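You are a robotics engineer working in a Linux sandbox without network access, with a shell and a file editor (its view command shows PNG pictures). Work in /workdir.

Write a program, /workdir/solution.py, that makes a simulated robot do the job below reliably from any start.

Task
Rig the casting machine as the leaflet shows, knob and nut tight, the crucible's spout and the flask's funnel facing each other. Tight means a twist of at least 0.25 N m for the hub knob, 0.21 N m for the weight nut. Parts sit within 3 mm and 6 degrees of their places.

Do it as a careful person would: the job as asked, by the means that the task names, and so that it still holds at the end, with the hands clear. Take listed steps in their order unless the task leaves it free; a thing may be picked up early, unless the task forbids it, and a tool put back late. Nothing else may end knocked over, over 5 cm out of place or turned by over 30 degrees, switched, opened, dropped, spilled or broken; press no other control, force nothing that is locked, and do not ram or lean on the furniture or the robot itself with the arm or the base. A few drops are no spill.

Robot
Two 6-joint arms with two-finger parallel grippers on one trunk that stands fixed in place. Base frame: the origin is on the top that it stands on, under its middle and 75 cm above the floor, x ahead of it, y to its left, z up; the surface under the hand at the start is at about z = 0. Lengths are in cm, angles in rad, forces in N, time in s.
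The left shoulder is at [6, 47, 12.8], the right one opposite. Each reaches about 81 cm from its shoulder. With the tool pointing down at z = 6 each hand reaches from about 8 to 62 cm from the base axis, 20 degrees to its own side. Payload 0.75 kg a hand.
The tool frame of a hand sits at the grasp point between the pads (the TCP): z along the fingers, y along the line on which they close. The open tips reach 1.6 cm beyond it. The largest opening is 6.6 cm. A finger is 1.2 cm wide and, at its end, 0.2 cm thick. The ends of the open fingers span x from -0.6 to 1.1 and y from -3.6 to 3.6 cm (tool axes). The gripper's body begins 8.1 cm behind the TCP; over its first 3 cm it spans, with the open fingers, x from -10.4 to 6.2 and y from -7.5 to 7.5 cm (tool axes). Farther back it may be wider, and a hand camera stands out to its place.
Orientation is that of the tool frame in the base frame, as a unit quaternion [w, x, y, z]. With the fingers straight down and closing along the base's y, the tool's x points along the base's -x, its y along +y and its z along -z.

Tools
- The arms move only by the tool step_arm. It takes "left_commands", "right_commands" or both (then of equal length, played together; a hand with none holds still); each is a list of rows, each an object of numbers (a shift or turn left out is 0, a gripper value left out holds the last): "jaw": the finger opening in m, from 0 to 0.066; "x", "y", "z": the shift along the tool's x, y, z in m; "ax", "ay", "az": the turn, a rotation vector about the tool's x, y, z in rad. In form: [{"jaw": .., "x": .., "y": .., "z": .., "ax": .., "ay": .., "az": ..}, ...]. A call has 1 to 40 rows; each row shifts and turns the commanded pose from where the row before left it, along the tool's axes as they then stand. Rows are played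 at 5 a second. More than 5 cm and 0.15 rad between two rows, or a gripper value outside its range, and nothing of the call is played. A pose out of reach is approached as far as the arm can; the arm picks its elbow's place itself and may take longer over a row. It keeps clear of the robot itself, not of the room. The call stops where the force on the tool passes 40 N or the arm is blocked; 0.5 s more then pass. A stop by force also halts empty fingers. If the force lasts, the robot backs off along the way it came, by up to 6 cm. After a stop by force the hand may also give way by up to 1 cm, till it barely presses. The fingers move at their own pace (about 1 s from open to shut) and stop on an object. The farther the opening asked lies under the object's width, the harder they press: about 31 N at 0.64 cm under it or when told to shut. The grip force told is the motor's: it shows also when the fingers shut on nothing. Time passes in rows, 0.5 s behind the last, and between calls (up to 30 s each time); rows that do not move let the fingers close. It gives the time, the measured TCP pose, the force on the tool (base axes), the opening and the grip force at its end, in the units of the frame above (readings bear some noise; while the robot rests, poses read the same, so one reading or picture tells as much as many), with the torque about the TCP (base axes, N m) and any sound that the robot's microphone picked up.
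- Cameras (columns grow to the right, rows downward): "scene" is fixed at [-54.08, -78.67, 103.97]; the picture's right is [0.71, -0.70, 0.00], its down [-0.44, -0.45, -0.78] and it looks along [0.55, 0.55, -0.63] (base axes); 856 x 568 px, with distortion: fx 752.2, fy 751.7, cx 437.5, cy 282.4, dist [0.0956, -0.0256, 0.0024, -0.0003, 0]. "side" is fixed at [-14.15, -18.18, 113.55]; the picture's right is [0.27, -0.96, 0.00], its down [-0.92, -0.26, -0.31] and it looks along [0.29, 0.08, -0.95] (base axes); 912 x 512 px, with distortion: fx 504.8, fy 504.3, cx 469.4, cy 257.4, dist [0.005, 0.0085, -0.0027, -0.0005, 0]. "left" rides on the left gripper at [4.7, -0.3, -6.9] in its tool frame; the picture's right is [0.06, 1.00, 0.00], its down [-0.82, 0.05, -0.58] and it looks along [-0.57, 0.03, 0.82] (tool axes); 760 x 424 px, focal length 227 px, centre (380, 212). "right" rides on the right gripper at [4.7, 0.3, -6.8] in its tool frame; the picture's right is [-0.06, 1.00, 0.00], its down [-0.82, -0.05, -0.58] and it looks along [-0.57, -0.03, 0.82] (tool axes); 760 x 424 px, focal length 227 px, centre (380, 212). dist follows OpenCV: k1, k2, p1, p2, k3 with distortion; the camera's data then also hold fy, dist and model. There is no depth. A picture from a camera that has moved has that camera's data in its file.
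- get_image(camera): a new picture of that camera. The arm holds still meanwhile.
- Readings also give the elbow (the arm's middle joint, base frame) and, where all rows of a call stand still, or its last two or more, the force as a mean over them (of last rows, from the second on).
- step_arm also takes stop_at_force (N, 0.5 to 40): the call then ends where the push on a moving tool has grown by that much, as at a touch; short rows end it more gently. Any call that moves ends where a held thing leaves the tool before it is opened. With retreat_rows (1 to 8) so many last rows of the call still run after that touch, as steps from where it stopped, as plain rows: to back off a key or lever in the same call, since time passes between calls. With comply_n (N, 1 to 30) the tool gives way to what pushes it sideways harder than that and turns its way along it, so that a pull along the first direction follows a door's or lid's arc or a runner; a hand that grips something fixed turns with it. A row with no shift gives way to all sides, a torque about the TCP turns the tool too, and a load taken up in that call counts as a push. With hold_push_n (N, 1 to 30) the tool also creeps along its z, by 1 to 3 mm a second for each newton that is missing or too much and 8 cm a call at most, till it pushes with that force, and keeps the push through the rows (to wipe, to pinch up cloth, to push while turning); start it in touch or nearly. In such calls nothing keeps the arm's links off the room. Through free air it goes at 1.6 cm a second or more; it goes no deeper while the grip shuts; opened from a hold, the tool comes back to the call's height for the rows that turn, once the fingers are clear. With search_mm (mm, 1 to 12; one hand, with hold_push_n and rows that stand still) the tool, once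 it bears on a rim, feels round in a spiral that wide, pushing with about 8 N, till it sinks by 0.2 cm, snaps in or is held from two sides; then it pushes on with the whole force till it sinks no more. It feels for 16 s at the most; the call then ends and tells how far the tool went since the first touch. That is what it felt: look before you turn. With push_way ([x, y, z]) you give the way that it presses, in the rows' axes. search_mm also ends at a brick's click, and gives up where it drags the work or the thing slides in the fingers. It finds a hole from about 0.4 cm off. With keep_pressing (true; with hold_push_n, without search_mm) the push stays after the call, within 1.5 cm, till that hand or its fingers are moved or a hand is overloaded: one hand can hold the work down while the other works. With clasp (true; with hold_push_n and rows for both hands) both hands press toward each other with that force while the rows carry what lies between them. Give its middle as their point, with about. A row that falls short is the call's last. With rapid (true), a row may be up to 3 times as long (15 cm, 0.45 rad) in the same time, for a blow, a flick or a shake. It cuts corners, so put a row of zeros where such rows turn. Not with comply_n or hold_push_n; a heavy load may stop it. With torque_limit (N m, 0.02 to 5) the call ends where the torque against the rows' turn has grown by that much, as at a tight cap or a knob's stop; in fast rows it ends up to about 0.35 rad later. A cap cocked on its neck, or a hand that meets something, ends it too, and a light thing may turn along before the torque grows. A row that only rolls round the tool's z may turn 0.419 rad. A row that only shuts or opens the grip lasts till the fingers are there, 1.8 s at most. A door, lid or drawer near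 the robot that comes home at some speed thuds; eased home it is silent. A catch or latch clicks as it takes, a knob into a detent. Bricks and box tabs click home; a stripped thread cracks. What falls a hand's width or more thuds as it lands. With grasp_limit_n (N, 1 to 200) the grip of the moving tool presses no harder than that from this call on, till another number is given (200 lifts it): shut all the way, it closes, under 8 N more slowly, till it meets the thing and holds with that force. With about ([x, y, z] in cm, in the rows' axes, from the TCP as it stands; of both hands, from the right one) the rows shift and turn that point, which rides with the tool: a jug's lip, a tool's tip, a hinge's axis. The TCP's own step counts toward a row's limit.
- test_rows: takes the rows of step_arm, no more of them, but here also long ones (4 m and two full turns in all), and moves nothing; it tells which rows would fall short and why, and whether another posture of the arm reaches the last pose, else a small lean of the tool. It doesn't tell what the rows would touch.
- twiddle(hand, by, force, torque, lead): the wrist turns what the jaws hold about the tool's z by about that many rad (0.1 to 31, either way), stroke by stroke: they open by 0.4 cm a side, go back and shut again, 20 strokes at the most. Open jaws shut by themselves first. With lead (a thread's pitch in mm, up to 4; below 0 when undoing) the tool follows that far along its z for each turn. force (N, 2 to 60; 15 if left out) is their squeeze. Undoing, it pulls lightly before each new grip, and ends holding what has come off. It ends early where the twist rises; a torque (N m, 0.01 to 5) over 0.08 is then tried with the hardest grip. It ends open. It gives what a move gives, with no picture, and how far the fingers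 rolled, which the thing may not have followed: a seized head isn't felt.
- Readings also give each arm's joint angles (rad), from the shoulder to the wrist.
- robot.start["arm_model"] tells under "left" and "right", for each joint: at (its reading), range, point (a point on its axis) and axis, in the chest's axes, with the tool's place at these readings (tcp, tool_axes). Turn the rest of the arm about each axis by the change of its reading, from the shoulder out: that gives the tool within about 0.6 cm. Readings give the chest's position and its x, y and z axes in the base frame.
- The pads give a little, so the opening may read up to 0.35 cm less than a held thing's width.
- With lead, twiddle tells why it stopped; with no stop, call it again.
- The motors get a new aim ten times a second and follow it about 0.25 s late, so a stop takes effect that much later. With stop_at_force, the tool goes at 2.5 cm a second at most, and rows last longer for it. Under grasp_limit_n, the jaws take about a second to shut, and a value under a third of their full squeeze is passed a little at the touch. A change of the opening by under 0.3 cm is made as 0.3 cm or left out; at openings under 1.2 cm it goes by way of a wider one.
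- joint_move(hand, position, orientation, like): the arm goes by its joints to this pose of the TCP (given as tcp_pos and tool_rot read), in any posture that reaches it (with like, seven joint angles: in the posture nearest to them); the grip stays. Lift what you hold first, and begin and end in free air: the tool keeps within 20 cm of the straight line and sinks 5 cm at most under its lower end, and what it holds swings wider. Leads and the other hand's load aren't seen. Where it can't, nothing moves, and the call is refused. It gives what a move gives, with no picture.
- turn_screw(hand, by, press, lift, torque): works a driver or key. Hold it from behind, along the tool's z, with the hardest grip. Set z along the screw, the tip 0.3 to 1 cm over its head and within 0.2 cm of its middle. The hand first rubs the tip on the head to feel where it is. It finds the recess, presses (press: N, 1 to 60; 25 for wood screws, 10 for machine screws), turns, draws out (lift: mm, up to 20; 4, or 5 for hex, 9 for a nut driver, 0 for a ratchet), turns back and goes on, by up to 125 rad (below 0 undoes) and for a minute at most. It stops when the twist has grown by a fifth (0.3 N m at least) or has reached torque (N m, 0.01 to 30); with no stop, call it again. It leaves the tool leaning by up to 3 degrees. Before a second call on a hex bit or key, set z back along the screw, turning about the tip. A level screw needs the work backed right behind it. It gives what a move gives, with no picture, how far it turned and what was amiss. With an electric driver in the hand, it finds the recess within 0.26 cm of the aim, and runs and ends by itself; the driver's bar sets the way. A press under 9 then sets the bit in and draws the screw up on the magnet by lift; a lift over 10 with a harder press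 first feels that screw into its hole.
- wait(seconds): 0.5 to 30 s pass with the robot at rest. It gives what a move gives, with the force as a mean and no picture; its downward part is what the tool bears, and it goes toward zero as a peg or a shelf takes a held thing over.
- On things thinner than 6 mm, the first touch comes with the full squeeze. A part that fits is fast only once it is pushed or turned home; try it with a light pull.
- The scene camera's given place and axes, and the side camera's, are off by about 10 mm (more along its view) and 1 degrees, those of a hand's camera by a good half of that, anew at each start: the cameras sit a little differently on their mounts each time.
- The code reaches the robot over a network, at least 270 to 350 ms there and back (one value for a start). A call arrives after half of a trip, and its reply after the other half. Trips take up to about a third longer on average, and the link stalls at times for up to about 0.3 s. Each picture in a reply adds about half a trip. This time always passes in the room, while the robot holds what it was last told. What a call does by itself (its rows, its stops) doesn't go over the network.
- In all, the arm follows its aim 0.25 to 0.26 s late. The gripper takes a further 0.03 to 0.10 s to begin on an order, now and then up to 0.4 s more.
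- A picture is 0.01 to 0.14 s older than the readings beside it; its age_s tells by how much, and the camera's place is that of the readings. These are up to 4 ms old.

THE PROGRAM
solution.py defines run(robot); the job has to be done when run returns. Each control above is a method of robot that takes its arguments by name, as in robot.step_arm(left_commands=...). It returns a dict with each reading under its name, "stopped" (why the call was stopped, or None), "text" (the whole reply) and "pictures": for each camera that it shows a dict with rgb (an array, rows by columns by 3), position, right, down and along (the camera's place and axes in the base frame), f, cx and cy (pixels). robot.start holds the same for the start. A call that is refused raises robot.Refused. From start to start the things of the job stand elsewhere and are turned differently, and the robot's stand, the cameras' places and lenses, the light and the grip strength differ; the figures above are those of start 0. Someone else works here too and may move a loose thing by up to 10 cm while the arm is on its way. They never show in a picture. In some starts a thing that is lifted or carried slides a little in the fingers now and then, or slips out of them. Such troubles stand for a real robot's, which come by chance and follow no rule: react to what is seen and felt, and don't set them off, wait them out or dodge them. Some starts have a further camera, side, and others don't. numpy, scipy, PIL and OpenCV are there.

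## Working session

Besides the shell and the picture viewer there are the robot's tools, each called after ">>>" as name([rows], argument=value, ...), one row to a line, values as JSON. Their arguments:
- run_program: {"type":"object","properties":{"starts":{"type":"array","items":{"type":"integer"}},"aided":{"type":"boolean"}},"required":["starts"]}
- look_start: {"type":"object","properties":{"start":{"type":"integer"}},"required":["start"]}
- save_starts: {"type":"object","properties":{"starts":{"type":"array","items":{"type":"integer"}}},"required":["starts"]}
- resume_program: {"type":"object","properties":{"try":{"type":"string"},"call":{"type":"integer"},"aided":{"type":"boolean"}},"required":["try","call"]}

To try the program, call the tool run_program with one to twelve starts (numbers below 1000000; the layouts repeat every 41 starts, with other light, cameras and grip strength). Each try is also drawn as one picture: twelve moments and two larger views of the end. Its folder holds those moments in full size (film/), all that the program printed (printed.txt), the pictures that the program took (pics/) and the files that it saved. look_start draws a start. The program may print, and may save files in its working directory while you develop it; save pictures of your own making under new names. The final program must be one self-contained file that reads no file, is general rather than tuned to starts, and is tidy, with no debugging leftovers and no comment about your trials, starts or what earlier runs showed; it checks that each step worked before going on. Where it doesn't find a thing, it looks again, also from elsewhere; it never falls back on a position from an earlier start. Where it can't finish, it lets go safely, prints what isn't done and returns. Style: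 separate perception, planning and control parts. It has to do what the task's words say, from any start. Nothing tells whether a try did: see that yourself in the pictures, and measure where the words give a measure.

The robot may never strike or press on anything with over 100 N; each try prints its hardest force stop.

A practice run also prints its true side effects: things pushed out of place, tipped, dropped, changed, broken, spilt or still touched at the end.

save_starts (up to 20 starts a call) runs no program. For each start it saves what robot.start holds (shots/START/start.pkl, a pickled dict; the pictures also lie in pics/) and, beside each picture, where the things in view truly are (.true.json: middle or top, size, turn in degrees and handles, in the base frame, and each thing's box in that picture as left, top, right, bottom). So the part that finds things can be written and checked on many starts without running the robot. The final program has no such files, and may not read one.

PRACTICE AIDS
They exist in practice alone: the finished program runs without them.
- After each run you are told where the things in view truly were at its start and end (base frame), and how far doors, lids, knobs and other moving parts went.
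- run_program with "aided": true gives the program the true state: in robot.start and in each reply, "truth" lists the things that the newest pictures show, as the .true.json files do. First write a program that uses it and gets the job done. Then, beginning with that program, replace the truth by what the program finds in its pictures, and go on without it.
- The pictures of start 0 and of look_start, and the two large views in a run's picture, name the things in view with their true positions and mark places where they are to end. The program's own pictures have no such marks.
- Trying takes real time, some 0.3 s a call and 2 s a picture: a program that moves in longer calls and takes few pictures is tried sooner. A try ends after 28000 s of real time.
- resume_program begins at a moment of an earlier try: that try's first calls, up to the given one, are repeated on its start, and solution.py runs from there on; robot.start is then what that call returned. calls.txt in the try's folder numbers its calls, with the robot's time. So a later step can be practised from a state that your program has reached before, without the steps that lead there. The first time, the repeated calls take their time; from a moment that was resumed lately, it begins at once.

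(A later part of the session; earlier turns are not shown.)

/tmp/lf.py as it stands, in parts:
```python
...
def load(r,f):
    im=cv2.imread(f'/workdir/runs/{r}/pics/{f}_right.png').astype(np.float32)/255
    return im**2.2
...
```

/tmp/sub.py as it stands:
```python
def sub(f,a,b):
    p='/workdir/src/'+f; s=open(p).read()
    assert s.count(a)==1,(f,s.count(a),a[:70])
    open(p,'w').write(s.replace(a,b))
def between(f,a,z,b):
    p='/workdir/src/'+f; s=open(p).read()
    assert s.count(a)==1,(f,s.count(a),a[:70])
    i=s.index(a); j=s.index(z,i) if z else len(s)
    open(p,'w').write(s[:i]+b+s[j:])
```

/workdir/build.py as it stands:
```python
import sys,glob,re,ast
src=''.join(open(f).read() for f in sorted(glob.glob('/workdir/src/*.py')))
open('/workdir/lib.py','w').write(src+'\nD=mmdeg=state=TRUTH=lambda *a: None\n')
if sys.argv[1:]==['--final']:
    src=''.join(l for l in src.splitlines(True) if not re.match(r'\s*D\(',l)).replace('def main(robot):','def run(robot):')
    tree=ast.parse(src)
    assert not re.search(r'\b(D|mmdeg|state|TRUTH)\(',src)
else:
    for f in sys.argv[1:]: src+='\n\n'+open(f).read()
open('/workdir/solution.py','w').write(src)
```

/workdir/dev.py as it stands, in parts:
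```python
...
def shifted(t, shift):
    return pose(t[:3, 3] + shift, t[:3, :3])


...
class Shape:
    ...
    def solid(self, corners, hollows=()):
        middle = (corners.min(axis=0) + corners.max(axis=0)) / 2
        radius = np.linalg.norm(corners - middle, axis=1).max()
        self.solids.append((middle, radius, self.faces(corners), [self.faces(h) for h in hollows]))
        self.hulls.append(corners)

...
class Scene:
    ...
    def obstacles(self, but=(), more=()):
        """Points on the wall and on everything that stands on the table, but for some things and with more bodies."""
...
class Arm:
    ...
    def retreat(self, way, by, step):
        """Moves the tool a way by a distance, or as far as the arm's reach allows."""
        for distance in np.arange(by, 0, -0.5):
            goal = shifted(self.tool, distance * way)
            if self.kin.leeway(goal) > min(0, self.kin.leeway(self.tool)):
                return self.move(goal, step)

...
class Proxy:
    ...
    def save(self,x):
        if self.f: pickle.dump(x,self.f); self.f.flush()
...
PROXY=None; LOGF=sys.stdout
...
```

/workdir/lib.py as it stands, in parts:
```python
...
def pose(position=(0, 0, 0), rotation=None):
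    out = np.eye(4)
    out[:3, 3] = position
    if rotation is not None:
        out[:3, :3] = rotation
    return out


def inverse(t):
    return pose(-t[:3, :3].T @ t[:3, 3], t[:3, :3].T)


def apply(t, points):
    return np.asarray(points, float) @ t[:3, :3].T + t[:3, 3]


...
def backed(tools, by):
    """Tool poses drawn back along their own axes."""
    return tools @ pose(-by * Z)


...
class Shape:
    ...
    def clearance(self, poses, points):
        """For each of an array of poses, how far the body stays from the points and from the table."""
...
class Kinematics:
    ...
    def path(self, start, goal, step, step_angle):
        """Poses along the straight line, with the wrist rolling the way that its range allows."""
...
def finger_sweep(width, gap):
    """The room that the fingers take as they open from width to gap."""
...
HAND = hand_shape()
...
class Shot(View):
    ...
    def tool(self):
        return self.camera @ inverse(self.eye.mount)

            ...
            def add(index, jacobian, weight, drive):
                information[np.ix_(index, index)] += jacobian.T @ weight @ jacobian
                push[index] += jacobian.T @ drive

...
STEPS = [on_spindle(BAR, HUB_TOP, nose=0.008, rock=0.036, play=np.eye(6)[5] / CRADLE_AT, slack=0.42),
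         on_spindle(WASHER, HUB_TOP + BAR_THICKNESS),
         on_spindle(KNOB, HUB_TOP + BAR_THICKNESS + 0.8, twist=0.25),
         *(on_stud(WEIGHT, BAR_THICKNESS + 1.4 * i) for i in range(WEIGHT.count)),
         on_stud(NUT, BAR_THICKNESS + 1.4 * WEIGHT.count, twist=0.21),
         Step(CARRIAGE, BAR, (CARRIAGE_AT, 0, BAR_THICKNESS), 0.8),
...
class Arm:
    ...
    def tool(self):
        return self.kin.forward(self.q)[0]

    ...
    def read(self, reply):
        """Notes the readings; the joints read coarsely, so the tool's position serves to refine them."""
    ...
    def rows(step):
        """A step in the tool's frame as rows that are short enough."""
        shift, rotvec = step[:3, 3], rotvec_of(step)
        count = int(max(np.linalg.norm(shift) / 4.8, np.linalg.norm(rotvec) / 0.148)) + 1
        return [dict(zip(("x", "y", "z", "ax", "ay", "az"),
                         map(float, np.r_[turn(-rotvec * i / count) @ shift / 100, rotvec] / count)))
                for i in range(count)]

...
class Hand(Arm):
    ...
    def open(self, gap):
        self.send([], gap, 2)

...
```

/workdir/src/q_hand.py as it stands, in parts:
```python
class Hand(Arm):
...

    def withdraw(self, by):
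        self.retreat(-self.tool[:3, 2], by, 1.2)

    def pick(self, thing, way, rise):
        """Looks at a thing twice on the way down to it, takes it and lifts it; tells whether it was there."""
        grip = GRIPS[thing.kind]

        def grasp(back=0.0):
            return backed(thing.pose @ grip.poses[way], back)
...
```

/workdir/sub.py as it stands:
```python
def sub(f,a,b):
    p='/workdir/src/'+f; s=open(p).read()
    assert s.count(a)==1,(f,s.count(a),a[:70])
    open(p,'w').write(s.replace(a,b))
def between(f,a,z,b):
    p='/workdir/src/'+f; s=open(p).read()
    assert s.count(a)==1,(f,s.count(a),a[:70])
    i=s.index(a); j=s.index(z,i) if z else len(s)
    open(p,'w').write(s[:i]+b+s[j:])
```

```bash
cd /workdir && cat src/c_models.py; cat replay.py | head -40; cat srv.py | head -60
```

```text
# ======================================================================================
# What the things look like
#
# Each body's origin is the middle of its underside. The machine's x axis runs from the
# spindle toward the flask, and every part's x axis lies that way once it is mounted.
# ======================================================================================

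HUB_TOP, SPINDLE_TOP = 6.2, 9.6
SOCKET, SOCKET_TOP = np.array([5.19, -3.65]), 3.55
BAR_THICKNESS, BAR_BALANCE, DRIVE_PIN = 1.2, 3.0, -2.5
STUD, STUD_TOP = -11.5, 6.8
CARRIAGE_AT, CRADLE_AT, FLASK_AT, PLATE_AT, PIN_SPREAD = 7.2, 14.2, 14.25, 17.3, 1.4
PIN_HOLES = [pose([x, 0, 0]) for x in (-PIN_SPREAD, PIN_SPREAD)]
CARD_SLOPE, CARD_HEIGHT = 3.0, 27.0
FLASK_END, ROD_SHAFT, PAD = 2.745, 7.7, 0.35
THREAD = 0.15 / (2 * np.pi)
ALONG_X = turn(Y * np.pi / 2)


def base_shape():
    s = Shape(0.2)
    s.lathe([(7.6, 0), (7.6, 0.58)], rims=(0, 1))
    s.lathe([(5.04, 0.58), (4.86, 4.0), (4.5, 4.7), (3.8, 5.0)], limbs=(0,))
    s.lathe([(3.18, 5.0), (3.18, HUB_TOP - 0.13), (3.05, HUB_TOP)], rims=(1,))
    s.lathe([(0.49, HUB_TOP), (0.49, SPINDLE_TOP - 0.1), (0.39, SPINDLE_TOP)], rims=(2,), limbs=(0,))
    s.lathe([(0.27, HUB_TOP), (0.27, 7.0)], pose([DRIVE_PIN, 0, 0]), rims=(0,), limbs=(0,))
    socket = pose([*SOCKET, 0])
    s.lathe([(0.9, 0.58), (0.9, SOCKET_TOP)], socket, rims=(1,), limbs=(0,), hollows=[s.bore(0.475, 1, SOCKET_TOP, socket)])
    s.circle(0.475, SOCKET_TOP, socket)
    for angle in np.radians([-90, -135, 135, 45]):
        s.circle(0.42, 0.78, pose([6.5 * np.cos(angle), 6.5 * np.sin(angle), 0]))
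    return s


def bar_shape():
    s, t, drive = Shape(0.2), BAR_THICKNESS, pose([DRIVE_PIN, 0, 0])
    _, top = s.block((-14.2, -1.81, 0), (PLATE_AT + 0.5, 1.81, t), [s.bore(0.51, 0, t), s.bore(0.31, 0, t, drive)])
    for i in (0, 2, 3):
        s.line(top[i], top[(i + 1) % 4])
    s.circle(0.51, t)
    s.circle(0.31, t, drive)
    bottom, top = s.block((PLATE_AT - 0.03, -2.68, t), (PLATE_AT + 0.48, 2.68, 7.37))
    s.loop(top)
    for a, b in zip(bottom, top):
        s.line(a, b)
    s.lathe([(0.39, t), (0.39, STUD_TOP - 0.08), (0.31, STUD_TOP)], pose([STUD, 0, 0]), rims=(0, 2), limbs=(0,))
    for x in np.add.outer([CARRIAGE_AT, CRADLE_AT], [-PIN_SPREAD, PIN_SPREAD]).flat:
        s.lathe([(0.285, t), (0.285, t + 0.8)], pose([x, 0, 0]), rims=(0,), limbs=(0,))
    return s


def ring_shape(profile, hole, rims, limbs=(0,)):
    s, height = Shape(), profile[-1][1]
    s.lathe(profile, rims=rims, limbs=limbs, hollows=[s.bore(hole, 0, height)])
    s.circle(hole, height)
    return s


def with_boss(s, radius, height, hole):
    s.lathe([(radius, 0), (radius, height)], rims=(0,), limbs=(0,), hollows=[s.bore(hole, 0, height)])
    s.circle(hole, 0)
    return s


def washer_shape():
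    return ring_shape([(1.49, 0), (1.49, 0.78), (1.47, 0.8)], 0.57, rims=(2,), limbs=())


def weight_shape():
    return ring_shape([(2.28, 0.05), (2.28, 1.3), (2.24, 1.38)], 0.49, rims=(0, 2))


def knob_shape():
    disc = ring_shape([(1.87, 0.7), (2.0, 0.85), (2.0, 2.05), (1.86, 2.2)], 0.68, rims=(0, 1, 2, 3), limbs=(1,))
    return with_boss(disc, 1.05, 0.7, 0.55)


def nut_shape():
    return with_boss(ring_shape([(1.48, 0.52), (1.48, 1.55), (1.45, 1.6)], 0.44, rims=(0, 2)), 0.88, 0.52, 0.44)


def with_pin_holes(s):
    for hole in PIN_HOLES:
        s.circle(0.35, 0.9, hole)
    return s


def carriage_shape():
    s = with_pin_holes(Shape())
    s.box_edges(*s.block((-2.4, -2.4, 0), (2.4, 2.4, 0.9), [s.bore(0.35, 0, 0.9, hole) for hole in PIN_HOLES]))
    s.lathe([(2.22, 0.9), (2.22, 1.77), (2.19, 1.8)], rims=(1,), limbs=(0,), hollows=[s.bore(1.8, 0.9, 1.8)])
    s.circle(1.8, 1.8)
    return s


def cradle_shape():
    s = with_pin_holes(Shape())
    s.block((-2.4, -2.6, 0), (2.4, 2.6, 0.9), [s.bore(0.35, 0, 0.9, hole) for hole in PIN_HOLES])
    section = np.array([(-2.6, 0), (-2.6, 2.7), (-0.82, 0.9), (0.82, 0.9), (2.6, 2.7), (2.6, 0)])
    for way in (-1, 1):
        s.solid(np.array([(x, way * y, z) for x in (-2.4, 2.4) for y, z in ((0.82, 0.9), (2.6, 0.9), (2.6, 2.7))]))
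    s.box_edges(np.c_[np.full(6, -2.4), section], np.c_[np.full(6, 2.4), section])
    return s


def flask_shape():
    s = Shape()
    s.lathe([(2.49, -FLASK_END), (2.49, FLASK_END)], pose(rotation=ALONG_X), rims=(0, 1), limbs=(0,))
    return s


def with_spout(s):
    s.lathe([(0.69, 2.3), (0.69, 3.82)], pose([0, 0, 2.82], ALONG_X), rims=(1,), limbs=(0,))
    return s


def crucible_shape():
    s = Shape()
    well = [s.turned([(1.28, 0.68), (2.04, 3.71)], outer=True)]
    s.lathe([(1.57, 0), (1.9, 2.5)], rims=(0,), limbs=(0,), hollows=well)
    s.lathe([(1.9, 2.5), (2.43, 3.67), (2.35, 3.7)], rims=(1,), hollows=well)
    s.circle(2.03, 3.7)
    s.circle(1.28, 0.68)
    return with_spout(s)


def rod_shape():
    s = Shape()
    s.lathe([(0.7, ROD_SHAFT), (0.7, 9.82), (0.55, 10)], rims=(0, 1), limbs=(0,))
    s.lathe([(0.4, 0.1), (0.4, ROD_SHAFT)], rims=(0,), limbs=(0,))
    s.lathe([(0.3, 0), (0.4, 0.1)])
    return s


def finger_edges(gap):
    """The fingers' sharp outline, in the tool's frame."""
    s = Shape()
    for way in (-1, 1):
        front, back, outer, heel, shin = ([x, way * (gap / 2 + y), z] for x, y, z in (
            (0.865, 0, 1.6), (-0.105, 0, 1.6), (0.865, 0.13, 1.6), (-2.66, 0.72, -5.4), (1.78, 2.225, -3.0)))
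        s.line(front, back)
        s.line(back, heel)
        s.line(outer, shin)
    return s


@functools.lru_cache(maxsize=8)
def finger_solids(gap):
    """The fingers, a little enlarged, as far as they block the hand camera's view."""
    blade = [(0.95, -0.06, 1.68), (-0.19, -0.06, 1.68), (0.95, 0.2, 1.68), (-0.19, 0.2, 1.68),
             (-2.76, 0.62, -5.4), (2.3, 0.5, -5.4), (2.4, 3.4, -5.4), (-2.76, 3.4, -5.4)]
    root = [(x, y, z) for y in (0.55, 3.4) for x, z in ((0.4, -3), (1.9, -3.2), (2.5, -3.8), (2.8, -4.6), (2.8, -9),
                                                        (-2.8, -9), (-2.8, -5.5))]
    s = Shape()
    for way in (-1, 1):
        for corners in (blade, root):
            s.solid((np.array(corners) + [0, gap / 2, 0]) * [1, way, 1])
    return s


def finger_sweep(width, gap):
    """The room that the fingers take as they open from width to gap."""
    s = Shape()
    for way in (-1, 1):
        s.solid(np.array([(x, way * y, z) for back, front, thick, z in ((-0.15, 0.92, 0.2, 1.6), (-1.85, 1.9, 2.3, -3))
                          for x in (back, front) for y in (width / 2, gap / 2 + thick)]))
        s.block((-3.3, way * (width / 2), -8), (2.7, way * (gap / 2 + 2.5), -3))
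    return s


def hand_shape():
    """The gripper behind its fingers: rail, camera, the bracket opposite to it, and wrist."""
    s = Shape()
    s.block((-3, -7.5, -11), (2.8, 7.5, -7.9))
    s.block((2, -1.3, -10), (6.5, 1.3, -6.8))
    s.solid(np.array([(x, y, z) for x, z in ((-2, -7.9), (-10.6, -9.8), (-10.6, -16), (-2, -16)) for y in (-3, 3)]))
    s.block((-3.5, -3.5, -24), (3.5, 3.5, -11))
    return s


HAND = hand_shape()
SEEN, BARE, WOOD, RED, GREEN, BLUE, YELLOW, GREY, PALE, DARK = 1 << np.arange(10, dtype=np.uint16)


class Kind:
    """A sort of thing.

    colour is the flag that most of it shows, patch the length and width that it covers at the height
    level when it stands on the table, period the turn about its z after which it looks the same, and
    steepest the tilt up to which it is sought. If only a small feature tells how it is turned, telltale
    is that feature's shape and the number of turns at which to try it.
    """

    def __init__(self, name, shape, colour, patch, level, period=2 * np.pi, steepest=4.0, count=1, telltale=None):
        self.name, self.shape, self.colour, self.patch, self.level = name, shape, colour, patch, level
        self.period, self.steepest, self.count, self.telltale = period, steepest, count, telltale
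        self.core = shape.hulls[0].mean(axis=0)


BASE = Kind("base", base_shape(), GREEN, (13, 13), 0.6)
BAR = Kind("casting arm", bar_shape(), GREY, (30, 3.5), 1.5, steepest=0)
WASHER = Kind("washer", washer_shape(), PALE, (2.6, 2.6), 1.2, period=0, steepest=1.6)
KNOB = Kind("hub knob", knob_shape(), DARK, (3.6, 3.6), 2.0, period=0)
WEIGHT = Kind("weight", weight_shape(), RED, (4, 4), 1.4, period=0, steepest=1.6, count=3)
NUT = Kind("weight nut", nut_shape(), YELLOW, (2.6, 2.6), 1.6, period=0)
CARRIAGE = Kind("carriage", carriage_shape(), BLUE, (4.6, 4.6), 1.2, period=np.pi, telltale=(with_pin_holes(Shape()), 2))
CRADLE = Kind("cradle", cradle_shape(), DARK, (4.8, 4.8), 1.4, period=np.pi)
FLASK = Kind("flask", flask_shape(), GREY, (5, 5), 2.8, period=np.pi, steepest=1.6)
CRUCIBLE = Kind("crucible", crucible_shape(), GREY, (4.2, 4.2), 3.0, telltale=(with_spout(Shape()), 24))
ROD = Kind("stop rod", rod_shape(), YELLOW, (1.4, 1.4), 9.8, period=0, steepest=1.6)
PARTS = BAR, WEIGHT, CARRIAGE, ROD, NUT, CRUCIBLE, CRADLE, KNOB, FLASK, WASHER
# ./py replay.py RUN [upto] : runs solution.py offline on a record
import sys
src=open('/workdir/dev.py').read()
G={'__name__':'sol'}; exec(compile(src,'solution.py','exec'),G)
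def play(run,upto=10**9):
    G['PROXY']=G['Proxy'](None,'/workdir/runs/'+run,upto,record=False)
    try: G['main'](G['PROXY'])
    except G['EndOfRecord'] as e:
        tb=e.__traceback__; fr=[]
        while tb: fr.append(tb.tb_frame); tb=tb.tb_next
        return fr
if __name__=='__main__': play(sys.argv[1],*map(int,sys.argv[2:]))
# ./py srv.py RUN N [NAME] & : replays RUN up to call N with the run's own solution, then serves ./ask NAME script.py
import sys,os,ast,io,traceback,contextlib,glob,time
run,N=sys.argv[1],int(sys.argv[2]); name=sys.argv[3] if len(sys.argv)>3 else 'a'
G={'__name__':'sol'}; exec(compile(open('/workdir/runs/%s/solution.py'%run).read(),'solution.py','exec'),G)
G['PROXY']=P=G['Proxy'](None,'/workdir/runs/'+run,N,record=False); D=G['D']; G['D']=lambda *a:None
try: G['main'](P)
except G['EndOfRecord'] as e:
    tb=e.__traceback__; fr=[]
    while tb: fr.append(tb.tb_frame); tb=tb.tb_next
G['D']=D; G['FR']={f.f_code.co_name:f.f_locals for f in fr}; G['job']=G['FR']['main']['job']; G['scene']=G['job'].scene; G['planner']=G['job'].planner
def reload(*names):
    """all functions and methods from src, and the named assignments"""
    for f in sorted(glob.glob('/workdir/src/*.py')):
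        for n in ast.parse(open(f).read()).body:
            run_=lambda node,ns: exec(compile(ast.Module([node],[]),f,'exec'),G,ns)
            if isinstance(n,ast.FunctionDef) and n.name!='main': run_(n,G)
            elif isinstance(n,ast.Assign) and any(isinstance(x,ast.Name) and x.id in names for t in n.targets for x in ast.walk(t)): run_(n,G)
            elif isinstance(n,ast.ClassDef):
                if n.name not in G: run_(n,G); continue
                for m in n.body:
                    if isinstance(m,(ast.FunctionDef,ast.Assign)) and getattr(m,'name','')!='__init__':
                        ns=dict(vars(G[n.name])); old=dict(ns); run_(m,ns); ns={k:v for k,v in ns.items() if old.get(k) is not v}
                        for k,v in ns.items(): setattr(G[n.name],k,v)
G['reload']=reload; G['time']=time
q='/tmp/srv_'+name; open(q+'.ready','w').close()
while True:
    if os.path.exists(q+'.in'):
        src=open(q+'.in').read(); os.remove(q+'.in'); out=io.StringIO()
        with contextlib.redirect_stdout(out):
            G['LOGF']=out
            try: exec(src,G)
            except BaseException: traceback.print_exc(file=out,limit=-3)
        open(q+'.tmp','w').write(out.getvalue()); os.rename(q+'.tmp',q+'.out')
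    time.sleep(0.1)
```

```bash
cd /workdir && rm -f /tmp/srv_a.*; (./py srv.py 056_start191 248 a > /tmp/srv.log 2>&1 &) ; for i in $(seq 200); do [ -e /tmp/srv_a.ready ] && break; sleep 1; done; ./ask a <<'E'
h=job.hands[1]; bar=scene.mounted[STEPS[0]]
print(bar.pose.round(3)); print(h.tool.round(3))
pts=apply(bar.pose,bar.shape.skin)
for by in (0,1,2,2.5,3,4):
    t=backed(h.tool,by)
    loc=apply(inverse(t),pts)
    c=HAND.clearance(np.array([t]),cKDTree(pts))
    top=loc[(apply(inverse(bar.pose),pts)[:,2]>7)]
    print(by,c.round(2),finger_sweep(3.0,4.2).clearance(np.array([t]),cKDTree(pts)).round(2),'plate top in tool', top.min(0).round(2),top.max(0).round(2))
print([k for k in FR])
E
```

```text
[[ 0.02  1.    0.   37.98]
 [-1.    0.02 -0.06  1.82]
 [-0.06 -0.    1.    6.44]
 [ 0.    0.    0.    1.  ]]
[[-0.04  1.    0.01 38.27]
 [ 0.84  0.03  0.54  0.83]
 [ 0.54  0.04 -0.84  8.89]
 [ 0.    0.    0.    1.  ]]
0 [1.31] [-0.09] plate top in tool [-12.48  -2.9  -12.51] [-11.91   2.47 -12.08]
1 [1.31] [0.61] plate top in tool [-12.48  -2.9  -11.51] [-11.91   2.47 -11.08]
2 [1.31] [1.32] plate top in tool [-12.48  -2.9  -10.51] [-11.91   2.47 -10.08]
2.5 [1.31] [1.67] plate top in tool [-12.48  -2.9  -10.01] [-11.91   2.47  -9.58]
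3 [1.31] [2.03] plate top in tool [-12.48  -2.9   -9.51] [-11.91   2.47  -9.08]
4 [1.76] [5.] plate top in tool [-12.48  -2.9   -8.51] [-11.91   2.47  -8.08]
['<module>', 'main', 'work', 'attempt', 'advance', 'carry_out', 'mount', 'let_go', 'withdraw', 'retreat', 'move', 'follow', 'send', 'call']
```

View /workdir/runs/056_start191/film.png

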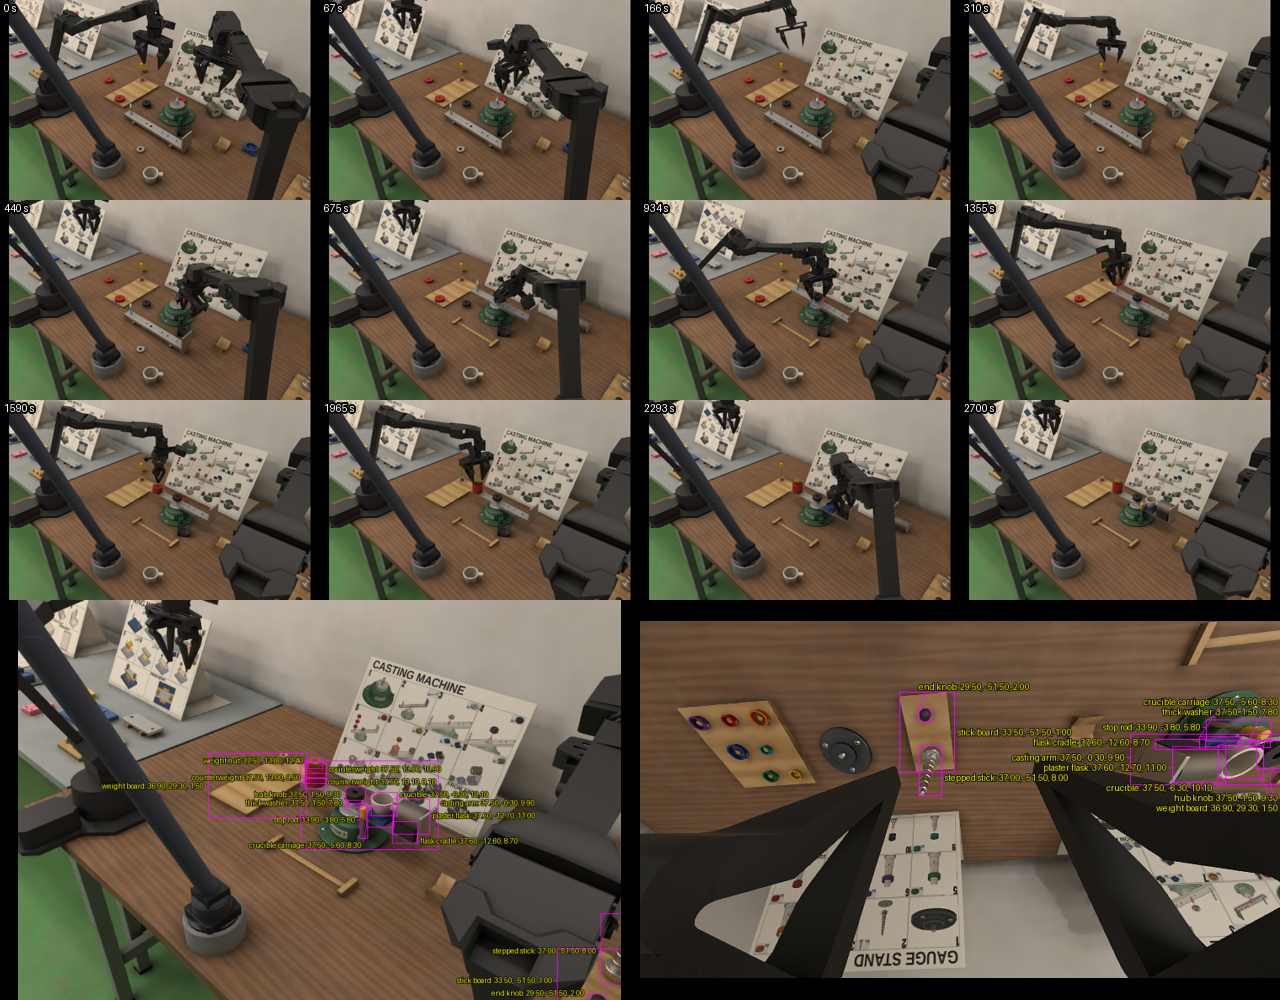

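```bash
cd /workdir && ./ask a <<'E'
import glob,pickle,json
from PIL import Image
st=PROXY.start
outs=[]
for cam in ('scene','side','left','right'):
    p=st['pictures'].get(cam)
    if p is None: continue
    for side in ('left','right'):
        if side==cam: continue
        q=st[side+'_tool_rot']; T=pose(st[side+'_tcp_pos'],Rotation.from_quat([*q[1:],q[0]]).as_matrix())
        R=np.column_stack([p['right'],p['down'],p['along']]); C=pose(p['position'],R)
        K=np.array([[p['f'],0,p['cx']],[0,p.get('fy',p['f']),p['cy']],[0,0,1]]); dist=np.array(p.get('dist',[0]*5),float)
        def proj(P): return cv2.projectPoints(apply(inverse(C)@T,P),np.zeros(3),np.zeros(3),K,dist)[0].reshape(-1,2)
        S=4
        im=cv2.resize((255*(p['rgb']/255.)**0.55).astype(np.uint8),None,fx=S,fy=S,interpolation=cv2.INTER_CUBIC)
        for h in HAND.hulls:
            uv=((proj(h)+.5)*S).astype(np.int32); cv2.polylines(im,[cv2.convexHull(uv)],True,(255,255,0),1)
        uv=((proj(np.vstack([*HAND.hulls,[[0,0,2]]]))+.5)*S).astype(int)
        a=np.maximum(uv.min(0)-80,0); b=uv.max(0)+80
        c=im[a[1]:b[1],a[0]:b[0]]
        if c.size: outs.append(cv2.resize(c,(int(c.shape[1]*500/c.shape[0]),500))); print(cam,side,c.shape)
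W=1600; rows=[[]]
for o in outs:
    if sum(x.shape[1] for x in rows[-1])+o.shape[1]>W: rows.append([])
    rows[-1].append(o[:,:W])
Image.fromarray(np.vstack([np.pad(np.hstack(r),((0,0),(0,W-sum(x.shape[1] for x in r)),(0,0))) for r in rows if r])).save('/tmp/hand.png')
E
```

```text
scene left (796, 706, 3)
scene right (1033, 809, 3)
side left (488, 442, 3)
side right (495, 450, 3)
left right (1696, 3040, 3)
right left (1696, 3040, 3)
```

View /tmp/hand.png

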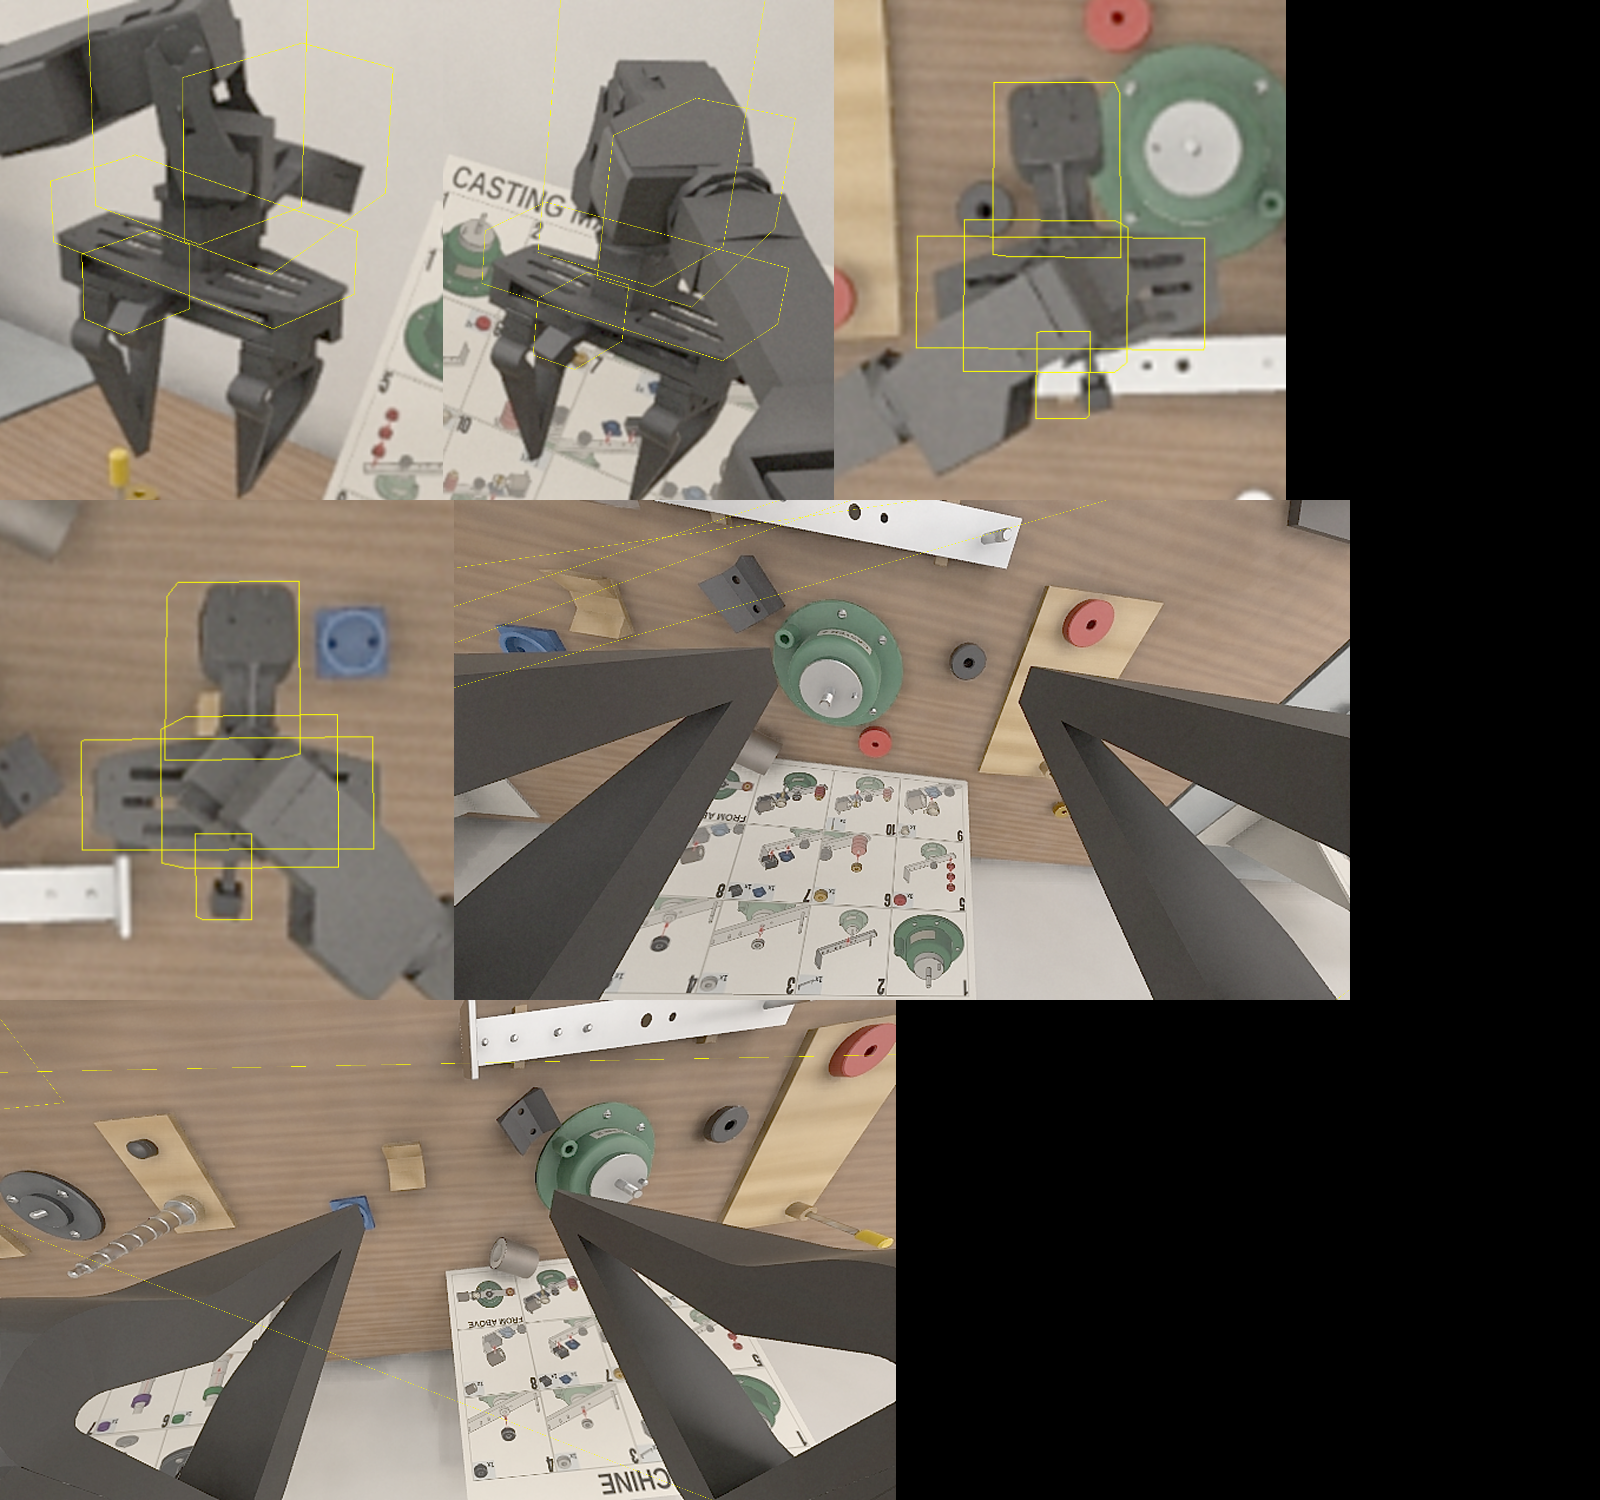

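```bash
cd /workdir && pkill -f srv.py; cat > /tmp/r.py <<'E'
import pickle, numpy as np, glob, re, os
for d in sorted(glob.glob('runs/0[345]*_start*')):
    if not os.path.exists(d+'/record.pkl') or int(d[5:8])<41: continue
    log=open(d+'/log.txt').read().split('\n'); marks=[(int(m[1]),l) for l in log for m in [re.match(r'\[(\d+)\]',l)] if m]
    f=open(d+'/record.pkl','rb'); pickle.load(f); n=0; out=[]
    while True:
        try: name,kw,r=pickle.load(f)
        except Exception: break
        n+=1
        if name!='step_arm' or 'refused' in r: continue
        side='left' if 'left_commands' in kw else 'right'
        F=np.array(r[side+'_contact_force'])
        if np.linalg.norm(F)>20 or 'passed its limit' in (r['stopped'] or ''):
            step=[l for k,l in marks if k<n and '=====' in l]; last=[l for k,l in marks if k<=n]
            out.append((n,side,F,(step[-1].split('=====')[1].split('cost')[0] if step else ''),last[-1].split()[1] if last else '', 'STOP' if 'passed its limit' in (r['stopped'] or '') else ''))
    if out:
        print(d,len(out))
        seen=set()
        for o in out:
            if (o[3],o[4]) not in seen: seen.add((o[3],o[4])); print('    ',*o)
E
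time ./py /tmp/r.py; ls runs/*/record.pkl | wc -l
```

```text
runs/042_start124 2
     547 left [-19.1  -0.7  19.4]  weight nut : weight nut  TROUBLE 
runs/042_start125 2
     461 left [-11.6  11.2  14.2]  weight : weight  TROUBLE 
runs/043_start136 1
     73 left [-7.3 -3.5 21.4]  casting arm : casting arm  press 
runs/044_start137 1
     51 left [-4.7  0.1 19.6]  casting arm : weight  press 
runs/045_start145 1
     180 left [-3.4  0.8  3.6]  hub knob : hub knob  TROUBLE STOP
runs/048_start157 2
     504 right [ 0.5  0.6 -0.9]  weight : weight  TROUBLE STOP
     506 right [  2.8   4.5 -24.7]  weight : weight  route 
runs/050_start164 1
     456 left [-11.3  11.   16.1]  weight : weight  press 
runs/056_start191 2
     249 right [ 13.2  32.  -15.9]  washer : washer  centre 
     251 right [0.  0.7 0.5]  casting arm : casting arm  TROUBLE STOP
209
real	0m7.526s
user	0m2.717s
sys	0m2.940s
```

```bash
cd /workdir && for x in "042_start124 547" "042_start125 461" "045_start145 180" "048_start157 504"; do set -- $x; echo "== $1"; grep -n -m1 -B9 -A5 "^\[$2\] TROUBLE" runs/$1/log.txt | cut -c1-290; done
```

```text
== 042_start124
520-[539] route 0.00 30 [38.4   7.85 18.29]
521-[541]   machine 0.74 [(315, 0.64), (322, 0.68)] [-0.3 -0.   0.2 -0.   0.1 -0.1] [ 0.1  0.1 -0.   0.1  0.   0.1]
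522-[541]   mounted weight cov 1.00 [('0.62', 176, array([-0.4,  0.4,  1. , -3.4, -1.1, -0.1])), ('0.60', 179, array([-0.9,  0.6,  2.3, -0.3, -1.6,  0. ])), ('0.60', 181, array([-1. ,  0.6,  2.5, -0.1, -1.1, -0. ])), ('0.70', 135, array([ 0.3,  0.8,  0.1, -1.7, -3.5, -0.1]))]
523-[541] placed weight [ 0.3  0.8  0.1 -1.7 -3.5  0. ] ('truth', [37.6, 8.1, 10.9], 129.0, 0)
524-[541] ===== weight nut : weight nut cost 53.6 (0, np.int64(53), 22) None [36.55 43.45  1.48] [38.06 43.44  1.42] tilt 3.13
525-[541] route 0.00 38 [32.51 40.58  6.21]
526-[544]   loose weight nut sup 0.79 cov 0.98 n 148 [ 1.2 -1.5  0.8 -0.2 -1.2 -0.1]
527-[546]   loose weight nut sup 0.73 cov 0.98 n 191 [-0.   0.2 -0.5  0.4  1.1  0.2]
528-[547] at grasp [-1.  -3.   3.   0.3 -0.9 -0.6] gap 4.16/0 F [-17.6  -1.   19.6] Tz 0.00 j5 -0.62
529:[547] TROUBLE the fingers do not get down to the weight nut ['gap 4.16/0 F [-17.6  -1.   19.6] Tz 0.00 j5 -0.62', 'gap 6.59/0 F [ 0.   0.  -1.3] Tz -0.03 j5 0.16']
530-[548] ===== weight nut : weight nut cost 54.9 (0, np.int64(54), 10) None [38.6  44.    1.48] [38.17 43.32  1.45] tilt 3.13
531-[548] route 0.00 37 [32.7  40.96  6.71]
532-[551]   loose weight nut sup 0.70 cov 0.99 n 125 [ 1.4  0.4  0.5  0.4 -1.9 -0.1]
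533-[553]   loose weight nut sup 0.65 cov 0.81 n 157 [ 0.6  0.3 -0.1 -1.3  0.3  0.2]
534-[554] at grasp [-1.3 -2.2  3.4  0.2 -0.5 -0.4] gap 4.26/1 F [-17.1  -2.6  18.8] Tz 0.38 j5 2.55
== 042_start125
418-[451]   loose weight sup 0.89 cov 0.99 n 134 [ 1.  -0.3 -1.2 -1.4 -5.8  0.2]
419-[453]   loose weight sup 0.78 cov 0.98 n 172 [-1.3  0.4  0.8  1.3  2.1  0. ]
420-[454] at grasp [-1.1  1.1  1.7 -0.2 -0.2 -0.1] gap 5.74/0 F [-9.1  7.3  8.6] Tz -0.26 j5 -1.26
421-[454] TROUBLE the fingers do not get down to the weight ['gap 5.74/0 F [-9.1  7.3  8.6] Tz -0.26 j5 -1.26', 'gap 6.37/0 F [1.1 0.4 1.3] Tz 0.02 j5 0.16']
422-[455] ===== weight : weight cost 7.7 (0, 3, 0) 4.974188368183839 None [28.83 20.57 -0.15] tilt 0.10
423-[455] route 0.00 37 [24.3  21.76  8.17]
424-[458]   loose weight sup 0.74 cov 1.00 n 164 [ 0.2  0.2  0.5  2.   3.2 -0.4]
425-[460]   loose weight sup 0.63 cov 1.00 n 207 [-0.4  0.4  0.5  0.3  0.2 -4.3]
426-[461] at grasp [-1.3 -0.2  1.   0.1  0.4 -0.2] gap 5.71/0 F [-11.8  10.2  13. ] Tz -0.43 j5 1.51
427:[461] TROUBLE the fingers do not get down to the weight ['gap 5.71/0 F [-11.8  10.2  13. ] Tz -0.43 j5 1.51', 'gap 6.37/0 F [1.1 0.4 1.3] Tz 0.02 j5 0.16']
428-[462] ===== weight : weight cost 9.8 (0, 6, 12) 1.5707963267948966 None [28.81 20.62 -0.05] tilt 0.03
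429-[462] route 0.00 38 [23.29 22.35  7.44]
430-[465]   loose weight sup 0.82 cov 0.99 n 169 [-0.1 -0.5 -0.6 -0.7 -1.  -0. ]
431-[467]   loose weight sup 0.72 cov 0.99 n 178 [ 0.6  0.  -0.1 -2.3 -3.8  1.8]
432-[468] at grasp [ 0.1 -1.8  2.  -0.5 -0.1  0.2] gap 5.67/0 F [-12.6  12.6  11.7] Tz -0.45 j5 -0.73
== 045_start145
169-[175]   loose hub knob sup 0.68 cov 0.93 n 340 [ 0.4  0.  -0.9 -0.1  0.5 -0.1]
170-[175] search hub knob [41.5  31.72  6.  ] 1 [(array([44.89, 26.02,  2.09]), '3.13', ('truth', [44.5, 26.2, 1.1], 45.0, 180))]
171-[175] route 0.00 31 [33.92  6.13 14.81]
172-[177]   machine 0.79 [(314, 0.57), (543, 0.46)] [ 0.3  0.7 -0.4  0.2  0.1  0.3] [ 0.  -0.   0.1 -0.   0.  -0.3]
173-[177]   mounted washer cov 0.95 [('0.51', 95, array([ 0.5, -0.6, -0.8, -0.7, -1. , -0. ])), ('0.49', 91, array([ 0.3, -1.3,  0.5, -1.5, -0.2, -0. ])), ('0.55', 96, array([-0.7, -1.3,  2.9, -0.1,  0.3,  0. ])), ('0.55', 97, array([-0.8, -1.2,  3.9,  0.1,  0.5,  0. ]))]
174-[177] placed washer [ 0.5 -0.6 -0.8 -0.7 -1.   0. ] ('truth', [32.5, 6.4, 7.9], 8.0, 2)
175-[177] ===== hub knob : hub knob cost 63.6 (0, np.int64(54), 11) None [52.89 37.95  2.  ] [44.89 26.02  2.09] tilt 3.13
176-[177] route 0.00 13 [38.86 24.12  7.31]
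177-[179]   loose hub knob sup 0.75 cov 0.84 n 231 [ 0.  -0.   0.1  1.  -2.8 -0. ]
178:[180] TROUBLE the left arm was held up (stopped in row 4 (left hand): the force on the tool passed its limit at 46 N (the readings are from after the stop); the commanded pose is now the measured one) ['gap 5.15/0 F [-3.4  0.8  3.6] Tz -0.23 j5 2.06', 'gap 6.59/0 F [ 0.3  0.8 -1.4] Tz 
179-[181] ===== hub knob : hub knob cost 64.9 (0, np.int64(54), 13) None [52.89 37.95  2.  ] [44.89 26.02  2.1 ] tilt 3.10
180-[181] route 0.00 12 [38.47 27.33  7.01]
181-[183]   loose hub knob sup 0.73 cov 0.78 n 224 [ 0.2 -0.4  0.4 -1.4  0.1 -0.1]
182-[185]   loose hub knob sup 0.63 cov 0.74 n 277 [-1.1  0.3  0.4 -0.1 -0.7 -0. ]
183-[186] at grasp [ 0.1  0.1  0.2 -0.1  0.1 -0. ] gap 5.15/0 F [-2.8  1.3  3. ] Tz 0.06 j5 2.53
== 048_start157
458-[492] route 0.00 24 [28. 45. 30.]
459-[493] route 0.06 20 [26.83 -6.87 10.17]
460-[495]   loose weight sup 0.90 cov 0.82 n 38 [-0.4 -0.2 -1.1 -2.4 -0.4 -0.4]
461-[497]   loose weight sup 0.81 cov 0.81 n 48 [-0.8  0.5  0.4  3.5  0.8  0.6]
462-[498] at grasp [ 1.9 -0.9  1.1 -0.2  0.2 -0.1] gap 5.77/0 F [-0.2  0.   0.6] Tz 0.04 j5 -0.44
463-[499] closed gap 4.26/33 F [0.2 0.5 1.5] Tz 0.03 j5 -0.44
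464-[501]   held sup 0.00 n 0 [0. 0. 0. 0. 0. 0.] moved 0.33 n 23 [ -9.    0.2 -10.3  -0.2 -30.5  -0.1]
465-[501] TROUBLE the weight does not show in the fingers ['gap 6.60/0 F [-0.6  0.  -1.2] Tz 0.03 j5 0.13', 'gap 4.26/32 F [-0.1  0.1 -3.4] Tz 0.00 j5 -0.45']
466-[503] route 0.32 39 [17.65  8.42  3.96]
467:[504] TROUBLE the right arm was held up (stopped in row 4 (right hand): the force on the tool passed its limit at 40 N (the readings are from after the stop); the commanded pose is now the measured one) ['gap 6.60/0 F [-0.6  0.  -1.2] Tz 0.03 j5 0.13', 'gap 4.21/30 F [ 0.5  0.6 -0.9] T
468-[506] route 0.35 31 [19.57 -8.92  3.96]
469-[507] TROUBLE the right arm was held up (stopped in row 4 (right hand): the held thing left the tool; the commanded pose is now the measured one) ['gap 6.60/0 F [-0.6  0.  -1.2] Tz 0.03 j5 0.13', 'gap 0.00/25 F [-0.3 -0.3 -1.5] Tz 0.01 j5 -0.47']
470-[511] lost weight
471-[511] route 0.00 25 [28.09 -7.95 13.  ]
472-[513] route 0.04 38 [26.39 -7.24 13.  ]
```

```bash
cd /workdir && cat > /tmp/e.py <<'E'
from sub import *
sub('c_models.py','''    s.solid(np.array([(x, y, z) for x, z in ((-2, -7.9), (-10.6, -9.8), (-10.6, -16), (-2, -16)) for y in (-3, 3)]))
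''','''    s.solid(np.array([(x, y, z) for x, z in ((-2, -7.9), (-10.6, -9.8), (-12, -12), (-12, -16), (-2, -16)) for y in (-3, 3)]))
''')
E
./py /tmp/e.py && python3 build.py x_dev.py && cat > /tmp/cmp.py <<'E'
import sys,numpy as np
N={'__name__':'new'}; exec(compile(open('/workdir/dev.py').read(),'new.py','exec'),N)
for run in sys.argv[1:]:
    G={'__name__':'sol'}; exec(compile(open('/workdir/runs/%s/solution.py'%run).read(),'solution.py','exec'),G)
    if run==sys.argv[1]:
        for (k,a),b in zip(G['GRIPS'].items(),N['GRIPS'].values()): print(k.name,(a.costs<1e3).sum(),(b.costs<1e3).sum(),end='; ')
        print()
    G['PROXY']=G['Proxy'](None,'/workdir/runs/'+run,10**9,record=False); G['D']=lambda *a:None
    old=G['Planner'].choose; out=[]
    def choose(self,step):
        H=G['HAND']; G['HAND']=N['HAND']; b=old(self,step); G['HAND']=H; a=old(self,step)
        if abs(a.cost-b.cost)>0.3 or a.choice!=b.choice: out.append('%s %.1f%s->%.1f%s'%(a.thing.kind.name,a.cost,a.choice,b.cost,b.choice))
        return a
    G['Planner'].choose=choose
    import io,contextlib
    with contextlib.redirect_stdout(io.StringIO()):
        try: G['main'](G['PROXY'])
        except G['EndOfRecord']: out.append('END')
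    print(run,out,flush=True)
E
(./py /tmp/cmp.py 056_start191 056_start188 056_start189 056_start190 > /tmp/c1.txt 2>&1 &) ; timeout 560 ./py /tmp/cmp.py 056_start192 056_start193 056_start194 056_start195 > /tmp/c2.txt 2>&1; sleep 15; cat /tmp/c1.txt /tmp/c2.txt
```

```text
casting arm 57 57; washer 504 504; hub knob 504 504; weight 504 504; weight nut 504 504; carriage 360 360; cradle 396 396; flask 504 504; crucible 546 546; stop rod 456 456; 
056_start191 []
056_start188 []
casting arm 57 57; washer 504 504; hub knob 504 504; weight 504 504; weight nut 504 504; carriage 360 360; cradle 396 396; flask 504 504; crucible 546 546; stop rod 456 456; 
056_start192 []
056_start193 []
056_start194 []
056_start195 []
```

```bash
cd /workdir && cat /tmp/c1.txt | tail -2; cat > /tmp/e.py <<'E'
from sub import *
sub('q_hand.py','''    def withdraw(self, by):
        self.retreat(-self.tool[:3, 2], by, 1.2)
''','''    def withdraw(self, by):
        """Draws the hand back, or up if it would graze something on its way back."""
        def room(way):
            stages = np.array([shifted(self.tool, share * by * way) for share in (0.25, 0.5, 0.75, 1)])
            return min(HAND.clearance(stages, self.scene.obstacles()).min(), 0.8)

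        self.retreat(max((-self.tool[:3, 2], Z), key=room), by, 1.2)
''')
E
./py /tmp/e.py && python3 build.py x_dev.py && cat src/e_scene.py && grep -n "def obstacles" -A22 src/*.py | head -50; cat > /tmp/cmp.py <<'E'
import sys,numpy as np,io,contextlib
N={'__name__':'new'}; exec(compile(open('/workdir/dev.py').read(),'new.py','exec'),N)
for run in sys.argv[1:]:
    G={'__name__':'sol'}; exec(compile(open('/workdir/runs/%s/solution.py'%run).read(),'solution.py','exec'),G)
    G['PROXY']=G['Proxy'](None,'/workdir/runs/'+run,10**9,record=False); G['D']=lambda *a:None
    old=G['Hand'].withdraw; out=[]
    def withdraw(self,by):
        r=[N['HAND'].clearance(np.array([N['shifted'](self.tool,s*by*w) for s in (.25,.5,.75,1)]),self.scene.obstacles()).min() for w in (-self.tool[:3,2],N['Z'])]
        if r[0]<1.5: out.append((G['PROXY'].n,np.round(r,2).tolist()))
        old(self,by)
    G['Hand'].withdraw=withdraw
    with contextlib.redirect_stdout(io.StringIO()):
        try: G['main'](G['PROXY'])
        except G['EndOfRecord']: out.append('END')
    print(run,out,flush=True)
E
(./py /tmp/cmp.py 056_start191 056_start188 056_start189 056_start190 > /tmp/c1.txt 2>&1 &) ; timeout 520 ./py /tmp/cmp.py 056_start192 056_start193 056_start194 056_start195 > /tmp/c2.txt 2>&1; sleep 45; cat /tmp/c1.txt /tmp/c2.txt
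```

```text
056_start191 []
056_start188 []


class Thing:
    """One body in the room: its pose, and what is expected of that pose."""

    def __init__(self, kind, where):
        self.kind, self.shape, self.pose = kind, kind.shape, where
        lean = 0.3 if tilt(where) > 0.005 else 0.005
        self.ends_known = kind is not FLASK
        self.expected, self.sigma = where, np.array([3, 3, 3, lean, lean, 0.3])

    @property
    def body(self):
        return self.shape, self.pose

    @property
    def core(self):
        return apply(self.pose, self.kind.core)

    @property
    def middle(self):
        return apply(self.pose, self.shape.ball[0])

    def may_show_in(self, view):
        depth, radius = view.depth(self.middle), self.shape.ball[1]
        return (depth > -radius / 2 and np.linalg.norm(self.middle - view.camera[:3, 3]) < 45 + radius
                and view.inside(view.pixel(self.middle), -view.f * radius / max(depth, 1)))

    def expect(self, *sigma):
        self.expected, self.sigma = self.pose, np.array(sigma, float)

    def prior(self):
        return self.sigma, difference(self.expected, self.pose)

    def nudge(self, change):
        self.pose = nudged(self.pose, change)
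src/f_find.py:207:    def obstacles(self, but=(), more=()):
src/f_find.py-208-        """Points on the wall and on everything that stands on the table, but for some things and with more bodies."""
src/f_find.py-209-        beside = cv2.erode(self.heights, np.ones((3, 3)))
src/f_find.py-210-        points = [self.wall, np.c_[Plan.SPOTS[self.heights > 0], self.heights[self.heights > 0]]]
src/f_find.py-211-        for z in np.arange(0.5, CARD_HEIGHT, 1.0):
src/f_find.py-212-            side = (self.heights > z) & (beside < z)
src/f_find.py-213-            points.append(np.c_[Plan.SPOTS[side], np.full(side.sum(), z)])
src/f_find.py-214-        points += [apply(where, shape.skin) for shape, where in self.bodies(but) + list(more)]
src/f_find.py-215-        return cKDTree(np.vstack(points))
src/f_find.py-216-
src/f_find.py-217-    def find_base(self, shots):
src/f_find.py-218-        """Finds the base in each shot by itself, and learns the arms' errors from that; gives the shots that show it."""
src/f_find.py-219-        fits = {}
src/f_find.py-220-        for shot in shots:
src/f_find.py-221-            for spot, yaw in Plan([shot], []).patches(BASE, [2.0], 2):
src/f_find.py-222-                fit = examine([shot], BASE, spot, yaw, [0])
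src/f_find.py-223-                if fit.support > 0.5 and fit.cover > 0.4 and fit.count > 200:
src/f_find.py-224-                    fits[shot] = fit
src/f_find.py-225-                    break
src/f_find.py-226-        agreeing = [[shot for shot in fits if np.all(abs(difference(fits[shot].pose, fit.pose)) < [7, 7, 7, 0.25, 0.25, 0.25])]
src/f_find.py-227-                    for fit in fits.values()]
src/f_find.py-228-        showing = max(agreeing, key=len, default=[])
src/f_find.py-229-        if showing:
056_start191 [(248, [1.31, 1.86]), (251, [0.74, 1.18])]
056_start188 [(137, [1.07, 1.08])]
056_start189 []
056_start190 []
056_start192 [(623, [0.91, 2.13])]
056_start193 []
056_start194 []
056_start195 []
```

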